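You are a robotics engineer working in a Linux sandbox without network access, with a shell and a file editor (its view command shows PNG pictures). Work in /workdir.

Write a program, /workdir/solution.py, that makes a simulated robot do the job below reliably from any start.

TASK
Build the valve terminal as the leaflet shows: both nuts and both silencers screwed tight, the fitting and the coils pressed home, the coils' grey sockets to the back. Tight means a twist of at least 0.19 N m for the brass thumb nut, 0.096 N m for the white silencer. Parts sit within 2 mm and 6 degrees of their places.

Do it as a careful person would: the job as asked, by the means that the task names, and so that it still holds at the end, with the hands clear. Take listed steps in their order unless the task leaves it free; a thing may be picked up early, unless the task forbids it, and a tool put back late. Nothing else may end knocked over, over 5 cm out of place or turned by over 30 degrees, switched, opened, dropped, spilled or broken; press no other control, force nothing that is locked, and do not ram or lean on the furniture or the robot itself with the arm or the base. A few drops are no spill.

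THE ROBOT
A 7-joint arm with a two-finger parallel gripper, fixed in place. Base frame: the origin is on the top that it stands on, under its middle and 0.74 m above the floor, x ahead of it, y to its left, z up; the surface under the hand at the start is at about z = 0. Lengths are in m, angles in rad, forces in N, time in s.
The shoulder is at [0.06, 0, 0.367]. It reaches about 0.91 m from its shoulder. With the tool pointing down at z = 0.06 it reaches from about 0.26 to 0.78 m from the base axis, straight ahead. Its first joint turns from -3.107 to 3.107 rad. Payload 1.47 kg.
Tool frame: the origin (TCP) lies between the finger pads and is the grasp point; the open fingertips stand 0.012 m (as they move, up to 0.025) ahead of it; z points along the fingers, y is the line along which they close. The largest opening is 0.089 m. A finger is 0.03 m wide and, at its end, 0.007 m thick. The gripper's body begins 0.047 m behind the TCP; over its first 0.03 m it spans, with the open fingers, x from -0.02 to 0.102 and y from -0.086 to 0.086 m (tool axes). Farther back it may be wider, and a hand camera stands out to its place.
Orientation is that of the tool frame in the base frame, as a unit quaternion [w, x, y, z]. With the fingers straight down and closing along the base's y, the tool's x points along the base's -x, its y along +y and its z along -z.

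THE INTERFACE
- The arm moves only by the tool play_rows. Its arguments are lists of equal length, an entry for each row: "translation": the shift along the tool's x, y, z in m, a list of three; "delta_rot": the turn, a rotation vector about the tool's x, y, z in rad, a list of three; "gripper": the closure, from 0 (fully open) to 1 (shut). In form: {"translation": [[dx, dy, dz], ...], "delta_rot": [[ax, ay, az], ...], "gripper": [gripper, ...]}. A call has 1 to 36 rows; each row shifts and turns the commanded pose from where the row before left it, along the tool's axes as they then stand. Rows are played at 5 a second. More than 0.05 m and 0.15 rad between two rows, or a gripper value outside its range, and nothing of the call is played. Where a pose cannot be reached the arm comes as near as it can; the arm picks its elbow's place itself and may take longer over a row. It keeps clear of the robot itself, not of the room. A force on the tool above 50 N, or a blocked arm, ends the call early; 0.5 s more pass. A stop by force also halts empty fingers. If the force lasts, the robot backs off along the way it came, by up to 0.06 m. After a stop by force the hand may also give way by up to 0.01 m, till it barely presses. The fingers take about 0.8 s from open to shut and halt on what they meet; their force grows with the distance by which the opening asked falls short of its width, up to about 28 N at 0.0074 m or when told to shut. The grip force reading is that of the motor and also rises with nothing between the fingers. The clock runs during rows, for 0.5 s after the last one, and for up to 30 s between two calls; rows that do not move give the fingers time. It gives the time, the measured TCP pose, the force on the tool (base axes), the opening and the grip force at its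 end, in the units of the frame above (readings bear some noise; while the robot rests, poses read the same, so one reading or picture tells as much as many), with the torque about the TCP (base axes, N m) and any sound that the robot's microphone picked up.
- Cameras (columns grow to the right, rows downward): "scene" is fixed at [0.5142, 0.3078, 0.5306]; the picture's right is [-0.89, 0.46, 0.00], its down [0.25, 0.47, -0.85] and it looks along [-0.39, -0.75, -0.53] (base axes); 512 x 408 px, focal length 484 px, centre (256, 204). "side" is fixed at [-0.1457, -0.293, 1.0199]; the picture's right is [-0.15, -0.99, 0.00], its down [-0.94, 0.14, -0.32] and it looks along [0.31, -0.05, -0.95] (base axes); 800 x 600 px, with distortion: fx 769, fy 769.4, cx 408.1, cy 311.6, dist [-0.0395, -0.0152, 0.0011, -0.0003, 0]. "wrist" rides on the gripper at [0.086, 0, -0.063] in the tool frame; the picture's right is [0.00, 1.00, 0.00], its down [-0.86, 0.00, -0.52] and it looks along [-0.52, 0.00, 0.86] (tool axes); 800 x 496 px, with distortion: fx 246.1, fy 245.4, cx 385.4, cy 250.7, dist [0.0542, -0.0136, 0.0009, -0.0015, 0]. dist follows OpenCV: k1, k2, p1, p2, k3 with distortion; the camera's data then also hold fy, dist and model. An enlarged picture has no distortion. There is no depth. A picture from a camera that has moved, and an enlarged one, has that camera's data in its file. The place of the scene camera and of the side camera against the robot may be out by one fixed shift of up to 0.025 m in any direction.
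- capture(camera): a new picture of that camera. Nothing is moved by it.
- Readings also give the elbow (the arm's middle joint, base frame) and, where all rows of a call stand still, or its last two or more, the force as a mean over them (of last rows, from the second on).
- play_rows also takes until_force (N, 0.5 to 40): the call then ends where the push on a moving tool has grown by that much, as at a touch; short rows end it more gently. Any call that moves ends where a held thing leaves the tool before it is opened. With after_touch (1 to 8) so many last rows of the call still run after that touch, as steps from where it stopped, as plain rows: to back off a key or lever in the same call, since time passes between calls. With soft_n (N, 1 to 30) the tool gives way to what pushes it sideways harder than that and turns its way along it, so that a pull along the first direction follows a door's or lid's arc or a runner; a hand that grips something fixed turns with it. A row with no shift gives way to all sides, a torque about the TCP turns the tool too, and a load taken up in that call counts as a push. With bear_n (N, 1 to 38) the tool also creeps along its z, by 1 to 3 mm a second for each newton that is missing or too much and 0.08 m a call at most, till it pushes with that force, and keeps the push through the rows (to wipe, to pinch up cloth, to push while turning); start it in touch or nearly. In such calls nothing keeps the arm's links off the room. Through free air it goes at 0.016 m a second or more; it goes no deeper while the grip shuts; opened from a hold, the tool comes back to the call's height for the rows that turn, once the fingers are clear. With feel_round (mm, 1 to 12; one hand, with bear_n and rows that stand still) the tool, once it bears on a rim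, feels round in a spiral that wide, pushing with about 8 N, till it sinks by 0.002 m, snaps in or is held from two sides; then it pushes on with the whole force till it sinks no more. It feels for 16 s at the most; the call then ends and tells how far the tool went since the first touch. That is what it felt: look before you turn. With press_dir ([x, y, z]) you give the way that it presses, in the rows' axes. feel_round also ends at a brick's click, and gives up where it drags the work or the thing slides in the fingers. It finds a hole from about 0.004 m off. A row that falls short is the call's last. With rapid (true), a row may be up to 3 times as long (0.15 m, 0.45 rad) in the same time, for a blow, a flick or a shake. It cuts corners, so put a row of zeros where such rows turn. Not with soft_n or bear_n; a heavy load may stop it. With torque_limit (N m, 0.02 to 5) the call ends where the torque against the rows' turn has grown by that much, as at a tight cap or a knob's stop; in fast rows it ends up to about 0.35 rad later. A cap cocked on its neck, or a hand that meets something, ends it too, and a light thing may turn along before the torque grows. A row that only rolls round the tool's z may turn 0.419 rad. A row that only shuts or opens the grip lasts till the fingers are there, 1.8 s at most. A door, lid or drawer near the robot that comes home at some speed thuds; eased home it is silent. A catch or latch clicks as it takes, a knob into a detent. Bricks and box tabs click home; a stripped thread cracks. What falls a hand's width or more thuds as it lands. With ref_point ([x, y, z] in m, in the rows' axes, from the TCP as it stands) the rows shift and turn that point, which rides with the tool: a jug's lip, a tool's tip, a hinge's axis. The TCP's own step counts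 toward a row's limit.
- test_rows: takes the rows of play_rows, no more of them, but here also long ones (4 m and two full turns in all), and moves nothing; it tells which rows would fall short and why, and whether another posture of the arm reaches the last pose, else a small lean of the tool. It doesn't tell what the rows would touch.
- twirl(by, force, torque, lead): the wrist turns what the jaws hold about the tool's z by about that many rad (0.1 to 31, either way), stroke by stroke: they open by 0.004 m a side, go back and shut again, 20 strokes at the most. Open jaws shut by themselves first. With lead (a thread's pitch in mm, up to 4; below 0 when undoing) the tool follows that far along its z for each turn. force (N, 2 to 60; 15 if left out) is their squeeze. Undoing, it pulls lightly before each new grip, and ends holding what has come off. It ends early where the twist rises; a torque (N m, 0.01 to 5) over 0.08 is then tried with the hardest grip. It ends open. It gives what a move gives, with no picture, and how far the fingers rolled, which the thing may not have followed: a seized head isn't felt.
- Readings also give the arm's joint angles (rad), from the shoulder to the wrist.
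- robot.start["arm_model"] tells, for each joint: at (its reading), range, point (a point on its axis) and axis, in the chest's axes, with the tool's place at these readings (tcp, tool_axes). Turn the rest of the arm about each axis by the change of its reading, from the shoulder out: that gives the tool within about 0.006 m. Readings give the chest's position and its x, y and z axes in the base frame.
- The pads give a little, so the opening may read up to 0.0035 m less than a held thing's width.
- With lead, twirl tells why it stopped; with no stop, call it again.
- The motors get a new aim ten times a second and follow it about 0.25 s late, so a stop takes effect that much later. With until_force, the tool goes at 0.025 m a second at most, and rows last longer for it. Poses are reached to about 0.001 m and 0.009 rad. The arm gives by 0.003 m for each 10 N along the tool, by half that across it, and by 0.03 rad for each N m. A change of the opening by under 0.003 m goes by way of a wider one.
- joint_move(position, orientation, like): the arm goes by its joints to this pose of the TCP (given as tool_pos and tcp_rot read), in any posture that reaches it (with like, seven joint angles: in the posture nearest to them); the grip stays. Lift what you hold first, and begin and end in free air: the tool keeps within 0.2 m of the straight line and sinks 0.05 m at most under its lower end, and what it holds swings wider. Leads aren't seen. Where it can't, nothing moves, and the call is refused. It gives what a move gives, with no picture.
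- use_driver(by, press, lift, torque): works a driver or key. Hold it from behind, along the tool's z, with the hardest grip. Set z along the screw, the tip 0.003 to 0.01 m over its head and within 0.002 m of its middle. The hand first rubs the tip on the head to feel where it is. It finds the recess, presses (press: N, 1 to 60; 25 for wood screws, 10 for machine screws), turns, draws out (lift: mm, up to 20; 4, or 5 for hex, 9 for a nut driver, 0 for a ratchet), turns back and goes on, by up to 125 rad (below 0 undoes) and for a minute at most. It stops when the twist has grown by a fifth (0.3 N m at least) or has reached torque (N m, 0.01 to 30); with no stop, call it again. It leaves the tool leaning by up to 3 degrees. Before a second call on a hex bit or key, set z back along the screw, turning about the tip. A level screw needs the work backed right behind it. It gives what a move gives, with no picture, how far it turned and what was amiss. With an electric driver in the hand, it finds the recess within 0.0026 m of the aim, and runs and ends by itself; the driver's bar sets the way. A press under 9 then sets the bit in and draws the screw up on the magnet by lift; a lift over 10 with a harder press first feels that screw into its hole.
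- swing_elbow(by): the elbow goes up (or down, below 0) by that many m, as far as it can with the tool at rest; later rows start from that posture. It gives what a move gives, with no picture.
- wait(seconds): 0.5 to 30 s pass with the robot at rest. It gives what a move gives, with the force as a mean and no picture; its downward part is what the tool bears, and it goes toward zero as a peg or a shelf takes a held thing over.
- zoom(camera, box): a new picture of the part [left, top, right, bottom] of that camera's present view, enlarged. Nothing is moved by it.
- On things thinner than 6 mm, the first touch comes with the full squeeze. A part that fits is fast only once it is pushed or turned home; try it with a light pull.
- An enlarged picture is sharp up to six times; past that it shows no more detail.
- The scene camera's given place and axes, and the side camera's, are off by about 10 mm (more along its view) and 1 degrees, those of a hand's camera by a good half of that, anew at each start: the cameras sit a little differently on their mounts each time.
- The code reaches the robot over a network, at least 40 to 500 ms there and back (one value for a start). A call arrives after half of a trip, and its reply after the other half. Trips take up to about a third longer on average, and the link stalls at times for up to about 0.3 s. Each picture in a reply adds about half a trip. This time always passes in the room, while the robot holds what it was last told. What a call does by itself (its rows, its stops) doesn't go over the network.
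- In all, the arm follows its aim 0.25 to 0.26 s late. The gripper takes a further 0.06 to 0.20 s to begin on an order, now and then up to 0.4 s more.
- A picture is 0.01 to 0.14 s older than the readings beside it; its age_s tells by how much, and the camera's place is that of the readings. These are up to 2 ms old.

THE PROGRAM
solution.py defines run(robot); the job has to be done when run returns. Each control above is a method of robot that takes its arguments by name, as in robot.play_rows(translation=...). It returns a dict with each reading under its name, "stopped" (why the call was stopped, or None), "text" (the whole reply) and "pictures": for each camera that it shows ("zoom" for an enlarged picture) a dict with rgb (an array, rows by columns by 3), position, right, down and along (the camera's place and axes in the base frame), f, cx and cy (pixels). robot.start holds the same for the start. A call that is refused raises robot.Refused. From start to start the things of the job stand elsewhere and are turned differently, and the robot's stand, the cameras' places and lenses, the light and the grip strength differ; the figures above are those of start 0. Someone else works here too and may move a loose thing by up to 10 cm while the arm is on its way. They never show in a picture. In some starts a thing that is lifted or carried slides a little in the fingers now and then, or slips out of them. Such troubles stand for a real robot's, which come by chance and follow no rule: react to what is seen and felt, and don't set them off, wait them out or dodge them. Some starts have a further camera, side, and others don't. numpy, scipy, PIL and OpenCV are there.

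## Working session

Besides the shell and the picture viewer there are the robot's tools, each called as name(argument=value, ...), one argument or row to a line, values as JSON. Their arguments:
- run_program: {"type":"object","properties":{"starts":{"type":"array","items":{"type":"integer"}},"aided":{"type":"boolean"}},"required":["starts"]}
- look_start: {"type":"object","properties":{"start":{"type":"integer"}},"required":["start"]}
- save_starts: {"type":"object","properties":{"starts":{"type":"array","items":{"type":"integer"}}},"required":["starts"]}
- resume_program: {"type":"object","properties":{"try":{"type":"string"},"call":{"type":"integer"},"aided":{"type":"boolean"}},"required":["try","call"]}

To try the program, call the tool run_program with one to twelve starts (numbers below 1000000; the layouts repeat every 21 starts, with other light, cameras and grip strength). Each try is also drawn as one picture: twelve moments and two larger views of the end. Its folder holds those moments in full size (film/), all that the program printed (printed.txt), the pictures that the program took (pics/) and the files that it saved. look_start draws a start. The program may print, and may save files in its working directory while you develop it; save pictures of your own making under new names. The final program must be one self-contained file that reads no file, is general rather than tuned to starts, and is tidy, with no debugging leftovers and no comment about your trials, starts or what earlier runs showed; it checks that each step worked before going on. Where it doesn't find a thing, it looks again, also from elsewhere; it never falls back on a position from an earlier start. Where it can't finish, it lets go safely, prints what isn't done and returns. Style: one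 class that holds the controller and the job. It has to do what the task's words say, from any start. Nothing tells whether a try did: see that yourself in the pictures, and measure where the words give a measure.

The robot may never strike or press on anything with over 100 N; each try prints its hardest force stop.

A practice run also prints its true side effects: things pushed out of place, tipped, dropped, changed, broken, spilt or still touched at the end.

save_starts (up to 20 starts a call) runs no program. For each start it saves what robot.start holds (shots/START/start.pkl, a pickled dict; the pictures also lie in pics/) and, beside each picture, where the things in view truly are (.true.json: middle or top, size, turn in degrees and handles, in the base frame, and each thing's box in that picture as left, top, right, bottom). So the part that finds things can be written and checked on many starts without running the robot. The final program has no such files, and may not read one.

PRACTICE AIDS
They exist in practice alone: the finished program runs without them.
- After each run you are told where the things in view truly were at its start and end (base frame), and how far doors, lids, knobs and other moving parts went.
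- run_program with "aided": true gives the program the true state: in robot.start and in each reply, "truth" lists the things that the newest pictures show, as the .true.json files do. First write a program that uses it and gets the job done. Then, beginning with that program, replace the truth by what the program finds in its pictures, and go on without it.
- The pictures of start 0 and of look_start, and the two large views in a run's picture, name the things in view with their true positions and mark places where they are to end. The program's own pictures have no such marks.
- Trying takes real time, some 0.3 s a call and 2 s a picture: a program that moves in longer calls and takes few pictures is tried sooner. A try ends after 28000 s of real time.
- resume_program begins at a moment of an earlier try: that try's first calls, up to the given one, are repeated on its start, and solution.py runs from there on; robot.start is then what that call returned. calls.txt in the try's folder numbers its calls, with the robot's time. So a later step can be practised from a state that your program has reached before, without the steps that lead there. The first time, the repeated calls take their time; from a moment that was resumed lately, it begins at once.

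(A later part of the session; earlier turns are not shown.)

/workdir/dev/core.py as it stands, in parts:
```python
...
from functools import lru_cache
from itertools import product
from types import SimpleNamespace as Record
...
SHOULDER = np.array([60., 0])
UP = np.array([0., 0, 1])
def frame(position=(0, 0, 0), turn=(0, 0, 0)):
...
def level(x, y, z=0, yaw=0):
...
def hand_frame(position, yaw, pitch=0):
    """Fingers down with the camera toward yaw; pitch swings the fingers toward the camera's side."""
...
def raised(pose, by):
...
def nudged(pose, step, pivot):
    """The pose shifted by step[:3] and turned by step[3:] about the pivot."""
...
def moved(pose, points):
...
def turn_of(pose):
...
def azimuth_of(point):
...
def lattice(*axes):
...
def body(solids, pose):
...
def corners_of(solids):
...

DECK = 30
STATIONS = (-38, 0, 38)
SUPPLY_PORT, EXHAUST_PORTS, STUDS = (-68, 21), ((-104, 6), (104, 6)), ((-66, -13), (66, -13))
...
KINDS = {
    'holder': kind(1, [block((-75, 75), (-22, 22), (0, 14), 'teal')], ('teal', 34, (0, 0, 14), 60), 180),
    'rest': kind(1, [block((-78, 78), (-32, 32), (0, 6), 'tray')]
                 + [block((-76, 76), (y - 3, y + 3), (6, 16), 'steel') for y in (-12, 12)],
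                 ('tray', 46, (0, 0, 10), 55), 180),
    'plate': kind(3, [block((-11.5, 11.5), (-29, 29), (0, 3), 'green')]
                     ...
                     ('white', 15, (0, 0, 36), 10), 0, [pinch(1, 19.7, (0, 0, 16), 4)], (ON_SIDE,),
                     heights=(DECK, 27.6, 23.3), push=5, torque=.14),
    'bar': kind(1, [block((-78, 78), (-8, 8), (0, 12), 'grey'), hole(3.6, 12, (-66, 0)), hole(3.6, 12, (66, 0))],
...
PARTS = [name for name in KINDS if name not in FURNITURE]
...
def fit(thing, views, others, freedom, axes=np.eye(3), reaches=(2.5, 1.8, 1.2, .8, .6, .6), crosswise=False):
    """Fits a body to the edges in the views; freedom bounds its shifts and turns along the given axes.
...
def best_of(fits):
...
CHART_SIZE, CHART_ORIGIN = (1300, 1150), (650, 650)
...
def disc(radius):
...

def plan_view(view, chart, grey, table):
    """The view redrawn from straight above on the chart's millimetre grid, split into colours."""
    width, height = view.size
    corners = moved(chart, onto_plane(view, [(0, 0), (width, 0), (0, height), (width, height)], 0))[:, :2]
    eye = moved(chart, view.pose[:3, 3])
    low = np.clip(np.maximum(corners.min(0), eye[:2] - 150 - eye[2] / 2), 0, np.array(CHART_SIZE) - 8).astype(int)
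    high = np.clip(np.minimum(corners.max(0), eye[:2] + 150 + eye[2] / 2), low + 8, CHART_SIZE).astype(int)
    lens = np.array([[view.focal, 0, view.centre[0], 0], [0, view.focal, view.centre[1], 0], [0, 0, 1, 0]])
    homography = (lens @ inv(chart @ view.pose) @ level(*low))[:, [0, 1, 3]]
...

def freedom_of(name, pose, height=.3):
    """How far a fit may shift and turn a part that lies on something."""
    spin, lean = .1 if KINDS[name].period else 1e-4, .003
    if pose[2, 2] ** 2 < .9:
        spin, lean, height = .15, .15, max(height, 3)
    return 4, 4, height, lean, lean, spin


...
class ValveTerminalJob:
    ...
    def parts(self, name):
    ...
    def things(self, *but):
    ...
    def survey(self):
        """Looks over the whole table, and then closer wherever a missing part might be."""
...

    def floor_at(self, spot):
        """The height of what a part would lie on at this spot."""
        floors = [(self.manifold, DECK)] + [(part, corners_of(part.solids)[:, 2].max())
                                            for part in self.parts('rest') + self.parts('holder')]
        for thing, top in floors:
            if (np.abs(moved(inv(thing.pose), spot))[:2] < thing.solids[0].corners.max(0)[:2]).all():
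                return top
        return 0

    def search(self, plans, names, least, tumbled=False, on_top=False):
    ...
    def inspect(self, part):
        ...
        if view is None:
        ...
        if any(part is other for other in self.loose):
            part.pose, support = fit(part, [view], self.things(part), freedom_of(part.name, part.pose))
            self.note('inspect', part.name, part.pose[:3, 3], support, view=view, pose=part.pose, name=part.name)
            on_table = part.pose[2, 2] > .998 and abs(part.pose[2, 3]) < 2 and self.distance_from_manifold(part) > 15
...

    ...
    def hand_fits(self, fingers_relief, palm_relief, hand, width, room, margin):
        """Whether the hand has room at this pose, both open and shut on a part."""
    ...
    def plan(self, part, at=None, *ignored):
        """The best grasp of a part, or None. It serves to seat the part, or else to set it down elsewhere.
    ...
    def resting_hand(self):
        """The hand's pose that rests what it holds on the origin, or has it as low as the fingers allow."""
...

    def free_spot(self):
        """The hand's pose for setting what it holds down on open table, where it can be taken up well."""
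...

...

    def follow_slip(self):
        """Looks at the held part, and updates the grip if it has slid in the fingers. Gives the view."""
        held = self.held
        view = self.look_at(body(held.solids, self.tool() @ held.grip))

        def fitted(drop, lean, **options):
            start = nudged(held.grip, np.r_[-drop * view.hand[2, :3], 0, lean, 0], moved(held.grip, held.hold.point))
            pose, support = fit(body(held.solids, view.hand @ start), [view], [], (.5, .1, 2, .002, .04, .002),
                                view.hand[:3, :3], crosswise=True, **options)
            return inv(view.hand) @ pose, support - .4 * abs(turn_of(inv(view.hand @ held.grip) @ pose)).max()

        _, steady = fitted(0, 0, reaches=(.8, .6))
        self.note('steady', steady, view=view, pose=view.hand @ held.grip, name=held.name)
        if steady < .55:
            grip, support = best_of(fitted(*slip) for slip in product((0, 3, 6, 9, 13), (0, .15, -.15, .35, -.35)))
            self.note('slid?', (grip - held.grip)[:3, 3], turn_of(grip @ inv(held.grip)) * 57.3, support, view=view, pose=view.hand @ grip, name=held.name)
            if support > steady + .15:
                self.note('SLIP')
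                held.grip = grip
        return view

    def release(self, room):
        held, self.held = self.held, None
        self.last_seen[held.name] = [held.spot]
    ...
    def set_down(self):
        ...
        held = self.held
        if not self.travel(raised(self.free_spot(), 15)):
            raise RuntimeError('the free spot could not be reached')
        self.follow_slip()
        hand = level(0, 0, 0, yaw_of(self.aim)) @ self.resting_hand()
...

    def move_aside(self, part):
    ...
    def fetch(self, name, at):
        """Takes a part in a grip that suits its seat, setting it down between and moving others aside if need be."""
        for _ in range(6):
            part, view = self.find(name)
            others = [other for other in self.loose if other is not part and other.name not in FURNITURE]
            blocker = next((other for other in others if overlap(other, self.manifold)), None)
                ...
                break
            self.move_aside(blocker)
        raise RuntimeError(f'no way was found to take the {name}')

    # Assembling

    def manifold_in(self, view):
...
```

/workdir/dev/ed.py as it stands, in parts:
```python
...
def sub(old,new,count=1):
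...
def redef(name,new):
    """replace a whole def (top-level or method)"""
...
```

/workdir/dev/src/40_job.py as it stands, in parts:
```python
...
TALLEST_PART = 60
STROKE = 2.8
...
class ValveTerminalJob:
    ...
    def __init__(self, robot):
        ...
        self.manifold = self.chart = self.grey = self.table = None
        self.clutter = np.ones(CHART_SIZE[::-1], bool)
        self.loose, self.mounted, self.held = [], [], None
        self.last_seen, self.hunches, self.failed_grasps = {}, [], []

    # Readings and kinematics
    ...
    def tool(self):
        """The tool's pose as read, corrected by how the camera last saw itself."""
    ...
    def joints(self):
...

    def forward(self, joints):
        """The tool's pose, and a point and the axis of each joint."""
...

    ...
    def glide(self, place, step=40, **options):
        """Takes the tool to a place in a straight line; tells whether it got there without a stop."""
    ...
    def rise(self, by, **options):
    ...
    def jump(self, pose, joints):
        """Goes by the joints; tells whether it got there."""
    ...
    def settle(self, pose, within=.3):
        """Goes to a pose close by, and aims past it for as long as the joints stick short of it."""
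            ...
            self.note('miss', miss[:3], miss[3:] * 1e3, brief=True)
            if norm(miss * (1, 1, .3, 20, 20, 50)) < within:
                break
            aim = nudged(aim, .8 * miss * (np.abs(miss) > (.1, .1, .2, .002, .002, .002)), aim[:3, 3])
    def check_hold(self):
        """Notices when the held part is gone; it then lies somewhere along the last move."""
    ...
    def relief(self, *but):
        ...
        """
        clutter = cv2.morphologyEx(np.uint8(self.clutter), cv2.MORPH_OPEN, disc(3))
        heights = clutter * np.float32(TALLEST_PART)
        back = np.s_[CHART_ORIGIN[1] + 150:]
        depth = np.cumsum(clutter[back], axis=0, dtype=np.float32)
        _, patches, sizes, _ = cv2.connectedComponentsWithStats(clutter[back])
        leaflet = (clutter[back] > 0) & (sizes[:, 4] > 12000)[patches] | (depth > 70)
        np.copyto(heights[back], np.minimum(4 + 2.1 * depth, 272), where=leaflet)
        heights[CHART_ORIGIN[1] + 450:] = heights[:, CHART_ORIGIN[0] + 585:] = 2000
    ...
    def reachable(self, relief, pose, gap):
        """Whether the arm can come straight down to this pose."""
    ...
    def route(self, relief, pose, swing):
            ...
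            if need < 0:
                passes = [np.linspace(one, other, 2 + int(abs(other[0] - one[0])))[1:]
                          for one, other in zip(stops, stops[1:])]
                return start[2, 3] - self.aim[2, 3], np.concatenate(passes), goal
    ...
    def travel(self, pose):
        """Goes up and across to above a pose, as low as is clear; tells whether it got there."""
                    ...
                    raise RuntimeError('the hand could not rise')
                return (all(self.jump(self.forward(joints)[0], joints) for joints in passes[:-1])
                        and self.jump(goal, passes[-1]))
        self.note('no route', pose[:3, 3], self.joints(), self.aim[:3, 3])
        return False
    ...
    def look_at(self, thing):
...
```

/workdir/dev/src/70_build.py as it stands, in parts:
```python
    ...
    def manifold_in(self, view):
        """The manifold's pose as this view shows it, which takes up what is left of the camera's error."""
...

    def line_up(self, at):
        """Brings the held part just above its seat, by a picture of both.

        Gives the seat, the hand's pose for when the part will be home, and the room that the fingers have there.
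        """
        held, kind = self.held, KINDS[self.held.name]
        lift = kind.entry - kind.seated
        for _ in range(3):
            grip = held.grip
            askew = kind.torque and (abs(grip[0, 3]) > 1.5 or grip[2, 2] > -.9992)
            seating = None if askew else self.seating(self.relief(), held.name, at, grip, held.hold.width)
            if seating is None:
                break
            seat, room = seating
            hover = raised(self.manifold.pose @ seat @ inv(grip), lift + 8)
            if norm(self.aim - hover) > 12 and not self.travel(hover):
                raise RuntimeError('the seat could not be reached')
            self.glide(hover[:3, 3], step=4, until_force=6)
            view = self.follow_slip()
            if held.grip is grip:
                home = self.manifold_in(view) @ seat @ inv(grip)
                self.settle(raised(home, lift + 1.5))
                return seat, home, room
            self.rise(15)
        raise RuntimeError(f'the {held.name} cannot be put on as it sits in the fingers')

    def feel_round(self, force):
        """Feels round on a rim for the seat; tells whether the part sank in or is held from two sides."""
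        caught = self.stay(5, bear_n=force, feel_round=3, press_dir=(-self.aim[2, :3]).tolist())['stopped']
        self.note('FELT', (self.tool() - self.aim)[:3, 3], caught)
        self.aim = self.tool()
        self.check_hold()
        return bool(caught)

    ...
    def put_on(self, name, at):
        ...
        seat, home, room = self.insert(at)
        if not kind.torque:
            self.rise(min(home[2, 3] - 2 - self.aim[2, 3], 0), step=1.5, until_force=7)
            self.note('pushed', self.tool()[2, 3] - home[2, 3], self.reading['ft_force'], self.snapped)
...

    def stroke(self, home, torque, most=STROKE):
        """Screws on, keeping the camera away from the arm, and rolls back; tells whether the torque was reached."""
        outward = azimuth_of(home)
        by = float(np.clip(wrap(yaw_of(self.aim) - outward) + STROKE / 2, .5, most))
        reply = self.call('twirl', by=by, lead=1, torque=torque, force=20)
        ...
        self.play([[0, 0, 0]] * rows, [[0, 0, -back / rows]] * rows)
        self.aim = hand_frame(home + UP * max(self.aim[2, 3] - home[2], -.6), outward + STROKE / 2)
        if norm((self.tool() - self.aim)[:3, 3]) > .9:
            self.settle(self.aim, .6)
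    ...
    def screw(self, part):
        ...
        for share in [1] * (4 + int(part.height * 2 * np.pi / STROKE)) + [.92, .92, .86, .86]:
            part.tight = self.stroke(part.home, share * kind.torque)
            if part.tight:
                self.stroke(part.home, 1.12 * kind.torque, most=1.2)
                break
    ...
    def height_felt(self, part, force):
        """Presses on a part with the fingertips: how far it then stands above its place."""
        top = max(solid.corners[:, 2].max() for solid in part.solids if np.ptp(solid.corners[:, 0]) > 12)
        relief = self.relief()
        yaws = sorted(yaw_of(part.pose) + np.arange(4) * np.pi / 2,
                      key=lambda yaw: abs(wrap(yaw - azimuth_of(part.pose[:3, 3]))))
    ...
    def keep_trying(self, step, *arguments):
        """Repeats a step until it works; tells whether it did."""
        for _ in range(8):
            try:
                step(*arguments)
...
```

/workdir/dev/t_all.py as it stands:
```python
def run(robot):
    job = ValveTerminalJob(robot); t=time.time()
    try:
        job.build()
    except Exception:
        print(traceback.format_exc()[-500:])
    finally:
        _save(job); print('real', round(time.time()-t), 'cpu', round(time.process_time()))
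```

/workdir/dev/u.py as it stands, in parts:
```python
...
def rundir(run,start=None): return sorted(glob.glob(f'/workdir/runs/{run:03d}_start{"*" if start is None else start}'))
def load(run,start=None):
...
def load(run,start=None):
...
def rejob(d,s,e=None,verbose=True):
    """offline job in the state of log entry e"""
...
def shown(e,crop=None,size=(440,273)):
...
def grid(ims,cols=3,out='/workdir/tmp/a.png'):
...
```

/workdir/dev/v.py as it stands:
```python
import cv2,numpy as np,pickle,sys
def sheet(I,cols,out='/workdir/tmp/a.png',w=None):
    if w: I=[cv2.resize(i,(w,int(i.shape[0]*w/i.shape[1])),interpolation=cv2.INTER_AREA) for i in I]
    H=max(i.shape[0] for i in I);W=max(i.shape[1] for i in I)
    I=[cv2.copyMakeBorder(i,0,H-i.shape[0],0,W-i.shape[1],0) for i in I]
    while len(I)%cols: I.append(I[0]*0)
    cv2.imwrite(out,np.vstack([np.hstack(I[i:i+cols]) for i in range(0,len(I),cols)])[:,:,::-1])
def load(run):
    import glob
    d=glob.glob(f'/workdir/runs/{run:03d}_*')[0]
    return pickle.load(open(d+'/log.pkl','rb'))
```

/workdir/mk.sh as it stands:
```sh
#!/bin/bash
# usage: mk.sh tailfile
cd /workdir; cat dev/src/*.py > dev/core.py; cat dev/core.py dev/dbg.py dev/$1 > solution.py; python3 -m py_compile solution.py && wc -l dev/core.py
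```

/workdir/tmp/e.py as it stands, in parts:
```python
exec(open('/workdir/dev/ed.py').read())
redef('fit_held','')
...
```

```bash
cd /workdir; cat > tmp/st.py <<'E'
exec(open('/workdir/dev/u.py').read())
ims=[]
for r in (22,24):
  for dd in rundir(r):
    try: d=load(dd)
    except Exception as e: continue
    for e in d['log']:
        if e['tag'][0]=='steady' and e['tag'][1]<.5 and e['name']!='silencer':
            print(dd[-12:],e['name'],round(e['tag'][1],2),e['clock']); ims.append(shown(e,crop=520))
grid(ims[:9],3)
E
python3 tmp/st.py
```

```text
/022_start12 coil 0.34 1313.8
/024_start11 red valve 0.41 660.0
/024_start11 yellow valve 0.16 959.9
/024_start11 yellow valve 0.31 969.2
/024_start14 plate 0.48 619.7
/024_start14 bar 0.4 802.6
/024_start16 bar 0.09 816.2
/024_start19 yellow valve 0.49 671.6
```

View /workdir/tmp/a.png

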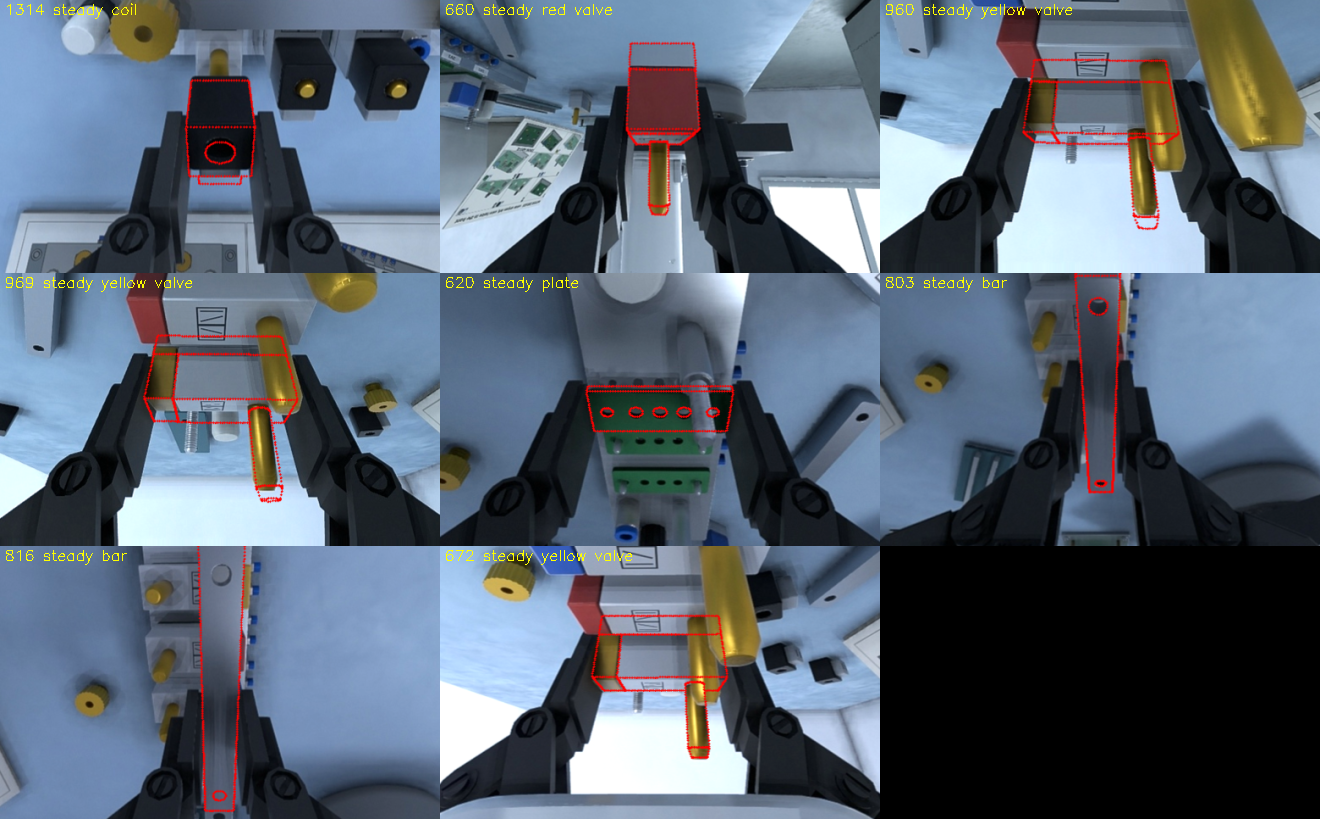

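```bash
cd /workdir; sed -n 86,100p runs/024_start4/trace.txt | cut -c1-300; tail -12 runs/024_start4/calls.txt;  awk -F'[][]' '$2>=446 && $2<=470' runs/024_start4/full.txt | grep -v -E "guess|view" | cut -c1-300 | head -20; for s in 022_start12:1313 024_start11:660 024_start14:620 024_start14:803 024_start19:672; do grep -A5 -E "^\[(${s#*:}|$((${s#*:}+1)))\] steady" runs/${s%:*}/trace.txt | cut -c1-130; done
```

```text
[455] refused [475.39  72.8  109.73] [-0.27  0.66  0.03  2.03  0.89  1.28 -2.71] it found no way there; nothing moved
[455] TROUBLE the free spot could not be reached 
[455] refused [475.39  72.8  106.62] [-0.27  0.66  0.03  2.02  0.89  1.28 -2.72] it found no way there; nothing moved
[455] TROUBLE the free spot could not be reached 
[455] refused [475.39  72.8  106.62] [-0.27  0.66  0.03  2.02  0.89  1.28 -2.72] it found no way there; nothing moved
[455] TROUBLE the free spot could not be reached 
[455] refused [475.39  72.8  106.62] [-0.27  0.66  0.03  2.02  0.89  1.28 -2.72] it found no way there; nothing moved
[455] TROUBLE the free spot could not be reached 
[455] refused [475.39  72.8  106.62] [-0.27  0.66  0.03  2.02  0.89  1.28 -2.72] it found no way there; nothing moved
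[455] TROUBLE the free spot could not be reached 
[455] refused [475.39  72.8  106.62] [-0.27  0.66  0.03  2.02  0.89  1.28 -2.72] it found no way there; nothing moved
[455] TROUBLE the free spot could not be reached 
[455] refused [475.39  72.8  106.62] [-0.27  0.66  0.03  2.02  0.89  1.28 -2.72] it found no way there; nothing moved
[455] TROUBLE the free spot could not be reached 
[455] refused [475.39  72.8  106.62] [-0.27  0.66  0.03  2.02  0.89  1.28 -2.72] it found no way there; nothing moved
204 446.2 s play_rows
205 446.4 s zoom
206 447.5 s joint_move
207 449.4 s play_rows
208 450.3 s joint_move
209 452.0 s play_rows
210 453.3 s play_rows
211 454.8 s play_rows
212 467.8 s play_rows
213 469.2 s play_rows
214 470.3 s play_rows
215 471.6 s play_rows
[446] > play_rows [466.33  86.59  56.41] [-0.1, 0.7, 0.0] 33.9 None []
[446] > zoom [466.33  86.59  56.41] [-0.1, 0.7, 0.0] 33.9 None []
[446] near silencer [ 0.06  0.11 -1.56] 0.686
[448] > joint_move [465.95  86.47  56.2 ] [0.8, -0.6, -0.5] 33.9 None []
[448] miss [ 0.13  0.63 -0.63] [-0.29 -5.11  0.83]
[449] > play_rows [465.45  87.37  31.4 ] [0.1, 0.5, -1.0] 33.9 None []
[450] > joint_move [465.55  87.07  30.4 ] [-0.5, 0.0, 0.8] 33.9 None []
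[450] miss [ 0.53  0.03 -0.04] [-0.07 -4.35 -1.78]
[452] > play_rows [465.65  87.07  30.4 ] [0.3, 0.2, 0.3] 19.9 None []
[453] > play_rows [465.65  87.07  30.4 ] [-0.2, -0.3, 0.8] 19.9 None []
[453] held silencer [-14.   -0.   32.6] gap 19.9
[455] > play_rows [465.85  86.57 110.8 ] [-0.3, -0.1, -0.4] 19.9 None []
[455] refused [475.39  72.8  109.73] [-0.27  0.66  0.03  2.03  0.89  1.28 -2.71] it found no way there; nothing moved
[455] TROUBLE the free spot could not be reached 
[455] refused [475.39  72.8  106.62] [-0.27  0.66  0.03  2.02  0.89  1.28 -2.72] it found no way there; nothing moved
[455] TROUBLE the free spot could not be reached 
[455] refused [475.39  72.8  106.62] [-0.27  0.66  0.03  2.02  0.89  1.28 -2.72] it found no way there; nothing moved
[455] TROUBLE the free spot could not be reached 
[455] refused [475.39  72.8  106.62] [-0.27  0.66  0.03  2.02  0.89  1.28 -2.72] it found no way there; nothing moved
[455] TROUBLE the free spot could not be reached 
[1314] steady 0.344
[1314] slid? [0.2  0.01 2.94] [ 0.    2.46 -0.  ] 0.937
[1314] SLIP
[1317] steady 0.975
[1317] seat [ 0.17  0.76 -0.07] [ 0.08  0.13 -0.76] 0.418
[1324] depth 11.387 need 7.0 [ 0.22 -0.44] [0.2, 0.1, -0.6]
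[660] steady 0.413
[660] slid? [-1.37  0.   -0.58] [-0.   -4.75  0.  ] 0.548
[669] set down red valve [  -1.32 -380.17   -0.1 ] 1.0
[677] inspect red valve [  -1.29 -379.95    0.03] 0.923
[677] plan red valve -9.372 -1 pitch 0.0 roll 0 side 0 room 7 width 58
[683] near red valve [-0.01 -0.34 -0.26] 0.769
[620] steady 0.478
[620] slid? [-0.08  0.   -0.82] [-0.01  1.04  0.01] 0.561
[620] seat [-0.33  0.04  0.27] [0.35 0.04 0.17] 0.649
[629] depth 6.536 need 3.2 [-0.12 -0.1 ] [0.7, -1.3, 0.3]
[631] pushed 0.464 [1.4, -0.4, 4.0] False
[635] VERIFY plate [0.01 0.   0.48] [ 0.06 -0.26  0.11] 0.62
[803] steady 0.396
[803] slid? [-0.1   0.   -0.97] [-0.   0.6  0. ] 0.461
[803] seat [0.13 0.36 0.64] [ 0.03 -0.04  0.02] 0.524
[813] depth 10.781 need 6.0 [-0.28  0.36] [0.0, 0.9, -0.5]
[816] pushed -0.681 [0.8, -0.7, 0.6] False
[820] VERIFY bar [-0.02  0.    1.21] [-0.01  0.3   0.06] 0.509
[672] steady 0.49
[672] slid? [ 4.7   0.01 14.61] [-0.   -5.72  0.  ] 0.472
[672] seat [0.43 0.26 0.13] [ 0.01  0.11 -0.19] 0.742
[679] depth 7.2 need 3.2 [-0.31 -0.04] [0.0, -0.4, -0.3]
[679] pushed -1.4 [0.5, 0.7, 1.0] False
[683] VERIFY yellow valve [0.06 0.1  0.47] [ 0.2  -0.12 -0.11] 0.721
```

```bash
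cd /workdir; cat > tmp/e1.py <<'E'
exec(open('/workdir/dev/ed.py').read())
# 1 shadows
sub("""        clutter = cv2.morphologyEx(np.uint8(self.clutter), cv2.MORPH_OPEN, disc(3))
        heights = clutter * np.float32(TALLEST_PART)
        back = np.s_[CHART_ORIGIN[1] + 150:]
        depth = np.cumsum(clutter[back], axis=0, dtype=np.float32)
        _, patches, sizes, _ = cv2.connectedComponentsWithStats(clutter[back])
        leaflet = (clutter[back] > 0) & (sizes[:, 4] > 12000)[patches] | (depth > 70)
""","""        clutter = large_patches(cv2.morphologyEx(np.uint8(self.clutter), cv2.MORPH_OPEN, disc(3)), self.shadow_size)
        heights = clutter * np.float32(TALLEST_PART)
        back = np.s_[CHART_ORIGIN[1] + 150:]
        depth = np.cumsum(clutter[back], axis=0, dtype=np.float32)
        leaflet = large_patches(clutter[back], 12000) | (depth > 70)
""")
sub("""def plan_view(view, chart, grey, table):""","""def large_patches(mask, area):
    _, patches, sizes, _ = cv2.connectedComponentsWithStats(np.uint8(mask))
    return (mask > 0) & (sizes[:, 4] > area)[patches]


def plan_view(view, chart, grey, table):""")
sub("""        self.clutter = np.ones(CHART_SIZE[::-1], bool)
""","""        self.clutter, self.shadow_size = np.ones(CHART_SIZE[::-1], bool), 110
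""")
sub("""            self.move_aside(blocker)
        raise RuntimeError""","""            self.move_aside(blocker)
        self.survey()
        if not any(map(self.missing, PARTS)):
            self.shadow_size = min(3 * self.shadow_size, 3000)
        raise RuntimeError""")
sub('''        """Takes a part in a grip that suits its seat, setting it down between and moving others aside if need be."""''',
'''        """Takes a part in a grip that suits its seat, setting it down between and moving others aside if need be.

        If there is no way although every part is accounted for, larger unnamed patches are taken for shadows.
        """''')
# 2 slide
sub("""            part.pose, support = fit(part, [view], self.things(part), freedom_of(part.name, part.pose))
            self.note('inspect'""","""            part.pose, support = best_of(fit(start, [view], self.things(part), freedom_of(part.name, part.pose))
                                         for start in slid_along(part))
            self.note('inspect'""")
sub("""def freedom_of(""","""def slid_along(thing):
    \"\"\"A body and, if it is long and so may have been mistaken lengthwise, copies slid along its length.\"\"\"
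    size = np.ptp(corners_of(thing.solids), axis=0)
    steps = int(size[:2].max() / size[:2].min())
    return [body(thing.solids, thing.pose @ frame(np.eye(3)[size[:2].argmax()] * 4 * step))
            for step in sorted(range(1 - steps, steps), key=abs)]


def freedom_of(""")
# routes
sub("""                passes = [np.linspace(one, other, 2 + int(abs(other[0] - one[0])))[1:]
""","""                passes = [np.linspace(one, other, 2 + int(np.abs((other - one) * (1, 1, 0, 1, 1.5, 1.5, 0)).max()))[1:]
""")
sub("""                return (all(self.jump(self.forward(joints)[0], joints) for joints in passes[:-1])
                        and self.jump(goal, passes[-1]))
""","""                poses = [self.forward(joints)[0] for joints in passes[:-1]] + [goal]
                if all(map(self.jump, poses, passes)):
                    return True
""")
sub("""            if norm(miss * (1, 1, .3, 20, 20, 50)) < within:
""","""            if norm(miss * (1, 1, .3, 20, 20, 50)) < within or self.touching():
""")
sub("""    def forward(self, joints):""","""    def touching(self):
        return norm(self.reading['ft_force']) > 6

    def forward(self, joints):""")
redef('free_spot','''
    def free_spots(self):
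        """Poses of the hand for setting what it holds down on open table, first where it can be taken up well."""
        relief, held, resting = self.relief(), self.held, self.resting_hand()
        space = cv2.distanceTransform(np.uint8(relief(1) == 0), cv2.DIST_L2, 3)
        size, options = np.ptp(corners_of(held.solids), axis=0)[:2].max() / 2, []
        for x, y in lattice(np.arange(-400, 401, 25), np.arange(-275, 151, 25)):
            spot = moved(self.manifold.pose, (x, y, 0))
            room = space[CHART_ORIGIN[1] + y, CHART_ORIGIN[0] + x] - size
            if room > 15:
                cost = (max(0, abs(norm(spot[:2] - SHOULDER) - 440) - 70) + 2 * max(0, 60 - room)
                        + .15 * np.hypot(x, y) + .15 * norm(spot[:2] - self.aim[:2, 3]))
                options += [(cost + 25 * abs(turn), level(*spot, azimuth_of(spot) + turn) @ resting)
                            for turn in (0, .8, -.8, 1.6, -1.6)]
        width, poorer = held.hold.width, []
        for _, hand in sorted(options, key=lambda option: option[0])[:600]:
            if self.hand_fits(relief, relief, raised(hand, 1.5), width, 7, 3) and self.reachable(relief, hand, width):
                then = held.quarters and self.plan(Record(name=held.name, solids=held.solids, pose=hand @ held.grip))
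                if not held.quarters or (then and then.quarters < held.quarters) or len(poorer) > 20:
                    yield hand
                else:
                    poorer.append(hand)
        yield from poorer
''')
sub("""        if not self.travel(raised(self.free_spot(), 15)):
            raise RuntimeError('the free spot could not be reached')
""","""        if not any(self.travel(raised(hand, 15)) for hand in islice(self.free_spots(), 0, 40, 1 + 2 * self.tries)):
            raise RuntimeError('no free spot could be reached')
""")
sub("from itertools import product","from itertools import islice, product")
sub("        for _ in range(8):\n            try:","        for self.tries in range(8):\n            try:")
sub("""        self.last_seen, self.hunches, self.failed_grasps = {}, [], []
""","""        self.last_seen, self.hunches, self.failed_grasps, self.tries = {}, [], [], 0
""")
redef('follow_slip','''
    def follow_slip(self):
        """Looks at the held part and updates the grip if it has slid. Gives the view and how well it shows the grip."""
        held = self.held
        view = self.look_at(body(held.solids, self.tool() @ held.grip))

        def fitted(drop, lean, **options):
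            start = nudged(held.grip, np.r_[-drop * view.hand[2, :3], 0, lean, 0], moved(held.grip, held.hold.point))
            pose, support = fit(body(held.solids, view.hand @ start), [view], self.things(),
                                (.5, .1, 2, .002, .04, .002), view.hand[:3, :3], crosswise=True, **options)
            return inv(view.hand) @ pose, support - .4 * abs(turn_of(inv(view.hand @ held.grip) @ pose)).max()

        _, steady = fitted(0, 0, reaches=(.8, .6))
        self.note('steady', steady, view=view, pose=view.hand @ held.grip, name=held.name)
        if steady < .55:
            leans = 0, .15, -.15, .3, -.3, .45, -.45
            grip, support = best_of(fitted(*slip) for slip in product((0, 3, 6, 9, 13), leans))
            self.note('slid?', (grip - held.grip)[:3, 3], turn_of(grip @ inv(held.grip)) * 57.3, support, view=view, pose=view.hand @ grip, name=held.name)
            if support > steady + .15:
                self.note('SLIP')
                held.grip = grip
        return view, steady
''')
redef('line_up','''
    def line_up(self, at):
        """Brings the held part just above its seat, by a picture of both.

        Gives the seat, the hand's pose for when the part will be home, and the room that the fingers have there.
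        A part that has turned in the fingers, or is not seen well in them, is better taken anew.
        """
        held, kind = self.held, KINDS[self.held.name]
        lift, first = kind.entry - kind.seated, held.grip
        for _ in range(3):
            grip = held.grip
            askew = kind.torque and (abs(grip[0, 3]) > 1.5 or grip[2, 2] > -.9992)
            seating = self.seating(self.relief(), held.name, at, grip, held.hold.width)
            if askew or norm(turn_of(grip @ inv(first))) > .07 or seating is None:
                break
            seat, room = seating
            hover = raised(self.manifold.pose @ seat @ inv(grip), lift + 8)
            if norm(self.aim - hover) > 12 and not self.travel(hover):
                raise RuntimeError('the seat could not be reached')
            self.glide(hover[:3, 3], step=4, until_force=6)
            view, support = self.follow_slip()
            if held.grip is grip:
                if support < .37 - .04 * self.tries:
                    break
                home = self.manifold_in(view) @ seat @ inv(grip)
                self.settle(raised(home, lift + 1.5))
                if self.touching():
                    break
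                return seat, home, room
            self.rise(15)
        raise RuntimeError(f'the {held.name} cannot be put on as it sits in the fingers')
''')
sub("heights=(DECK, 27.6, 23.3), push=5","heights=(DECK, 26.8, 23.3), push=5")
sub("""        self.aim = self.tool()
        self.check_hold()
        return bool(caught)""","""        self.jump(self.tool(), self.joints())
        return bool(caught)""")
sub("""        if not kind.torque:
            self.rise(min(home""","""        if kind.torque:
            self.jump(raised(home, self.tool()[2, 3] - home[2, 3] - 1), self.joints())
        else:
            self.rise(min(home""")
sub("""    def stroke(self, home, torque, most=STROKE):
        \"\"\"Screws on, keeping the camera away from the arm, and rolls back; tells whether the torque was reached.\"\"\"
        outward = azimuth_of(home)
""","""    def stroke(self, part, torque, most=STROKE):
        \"\"\"Screws on, keeping the camera away from the arm, and rolls back; tells whether the torque was reached.\"\"\"
        home, outward = part.home, azimuth_of(part.home)
""")
sub("""        self.aim = hand_frame(home + UP * max(self.aim[2, 3] - home[2], -.6), outward + STROKE / 2)
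""","""        part.height = max(part.height - by / (2 * np.pi), -.6)
        self.aim = hand_frame(home + UP * part.height, outward + STROKE / 2)
""")
sub("self.stroke(part.home, share","self.stroke(part, share")
sub("self.stroke(part.home, 1.12","self.stroke(part, 1.12")
redef('floor_at','''
    def floor_at(self, spot):
        """The height of what a part would lie on at this spot."""
        tops = [0]
        for thing in [self.manifold] + self.parts('rest') + self.parts('holder') + self.mounted:
            if (np.abs(moved(inv(thing.pose), spot))[:2] < thing.solids[0].corners.max(0)[:2]).all():
                tops.append(thing.pose[2, 3] + (DECK if thing is self.manifold else top_of(thing.solids)))
        return max(tops)
''')
sub("""DECK = 30
""","""def top_of(solids):
    \"\"\"The height of the highest face that is broad enough to press on.\"\"\"
    return max(solid.corners[:, 2].max() for solid in solids if np.ptp(solid.corners[:, 0]) > 12)


DECK = 30
""")
sub("""        top = max(solid.corners[:, 2].max() for solid in part.solids if np.ptp(solid.corners[:, 0]) > 12)
        relief = self.relief()
""","""        top, relief = top_of(part.solids), self.relief()
""")
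E
python3 tmp/e1.py && ./mk.sh t_all.py; grep -n "feel_round" -A7 dev/src/70_build.py | head -12
```

```text
1681 dev/core.py
44:    def feel_round(self, force):
45-        """Feels round on a rim for the seat; tells whether the part sank in or is held from two sides."""
46:        caught = self.stay(5, bear_n=force, feel_round=3, press_dir=(-self.aim[2, :3]).tolist())['stopped']
47-        self.note('FELT', (self.tool() - self.aim)[:3, 3], caught)
48-        self.jump(self.tool(), self.joints())
49-        return bool(caught)
50-
51-    def insert(self, at):
52-        """Starts the held part into its seat, and gives what line_up gives."""
53-        kind = KINDS[self.held.name]
--
59:            if self.tool()[2, 3] > entered and self.feel_round(kind.push + 1):
```

```bash
cd /workdir; cat > tmp/e2.py <<'E'
exec(open('/workdir/dev/ed.py').read())
sub("""        self.jump(self.tool(), self.joints())
        return bool(caught)""","""        self.aim = self.tool()
        self.check_hold()
        if not caught:
            self.jump(self.aim, self.joints())
        return bool(caught)""")
E
python3 tmp/e2.py; cat > tmp/t1.py <<'E'
exec(open('/workdir/dev/u.py').read())
d=load(24,16)
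for e in d['log']:
    if e['tag'][0]=='inspect' and e['name']=='bar':
        j=rejob(d,16,e); part=[p for p in j.loose if p.name=='bar'][0]; t=time.time()
        pose,s=best_of(fit(st,[e['view']],j.things(part),freedom_of('bar',part.pose)) for st in slid_along(part))
        print(e['clock'],e['tag'],(inv(part.pose)@pose)[:3,3],s,time.time()-t)
d=load(24,17); j=rejob(d,17)
c=cv2.morphologyEx(np.uint8(j.clutter), cv2.MORPH_OPEN, disc(3)); _,_,sz,m=cv2.connectedComponentsWithStats(c); print([(int(a),(b-CHART_ORIGIN).round()) for a,b in zip(sz[:,4],m)])
for p in j.loose:
    if p.name=='plate': print(bool(j.plan(p,(-38,0))),bool(j.plan(p,(0,0))))
for r in (22,24):
  for dd in rundir(r):
    try: d=pickle.load(open(dd+'/log.pkl','rb'))
    except: continue
    cl=np.unpackbits(d['clutter'])[:CHART_SIZE[0]*CHART_SIZE[1]].reshape(CHART_SIZE[::-1])
    c=cv2.morphologyEx(cl, cv2.MORPH_OPEN, disc(3)); _,_,sz,m=cv2.connectedComponentsWithStats(c); print(dd[-10:],[(int(a),*(b-CHART_ORIGIN).astype(int).tolist()) for a,b in zip(sz[:,4],m) if a<12000 and abs(b[0]-650)<450 and -330<b[1]-650<180])
E
python3 tmp/t1.py
```

```text
774.8 ('inspect', 'bar', array([ 372.84, -193.87,    0.05]), np.float64(0.9643753779352091)) [0.01 0.   0.08] 0.9680928287042934 0.7869048118591309
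792.7 ('inspect', 'bar', array([ 382.17, -117.35,    0.13]), np.float64(0.6706432097941447)) [19.82  0.01  0.05] 0.9768945619708201 0.8046941757202148
841.0 ('inspect', 'bar', array([ 188.23, -294.03,   75.17]), np.float64(0.45315702914432354)) [27.28 -0.03  0.02] 0.564935185440949 1.341306209564209
[(739089, array([ 13., -18.])), (735071, array([   2., -137.])), (12984, array([-576.,   -4.])), (439, array([-642.,  -38.])), (174, array([-522.,  -39.])), (97, array([-490.,  -26.])), (4265, array([-537.,   45.])), (347, array([-595.,   15.])), (47, array([-2., 40.])), (33, array([-24.,  42.])), (1955, array([-552.,  231.])), (90, array([-582.,  220.])), (130, array([-595.,  241.])), (59, array([-525.,  241.])), (33, array([-606.,  248.])), (47, array([-561.,  248.])), (140, array([-534.,  290.]))]
plan plate -9.7 -1 pitch 0.0 roll 0 side 0 room 7 width 58
plan plate -9.7 -1 pitch 0.0 roll 0 side 0 room 7 width 58
True True
plan plate -9.75 -1 pitch 0.0 roll 0 side 0 room 7 width 58
plan plate -9.75 -1 pitch 0.0 roll 0 side 0 room 7 width 58
True True
plan plate -9.78 -1 pitch 0.0 roll 0 side 0 room 7 width 58
plan plate -9.78 -1 pitch 0.0 roll 0 side 0 room 7 width 58
True True
22_start11 [(71, -151, -205), (1842, -255, -62)]
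22_start12 [(53, -346, -153), (168, -357, -136), (288, -382, -112)]
22_start14 [(733, 164, -30)]
22_start16 [(357, -186, -198), (600, 117, 175)]
22_start17 []
022_start3 []
24_start11 [(33, -162, -222), (40, -162, -210)]
24_start14 []
24_start16 []
24_start17 [(47, -2, 40), (33, -24, 42)]
24_start19 [(606, -318, -127)]
024_start4 []
```

```bash
cd /workdir; ./mk.sh t_all.py
```

```text
1684 dev/core.py
```

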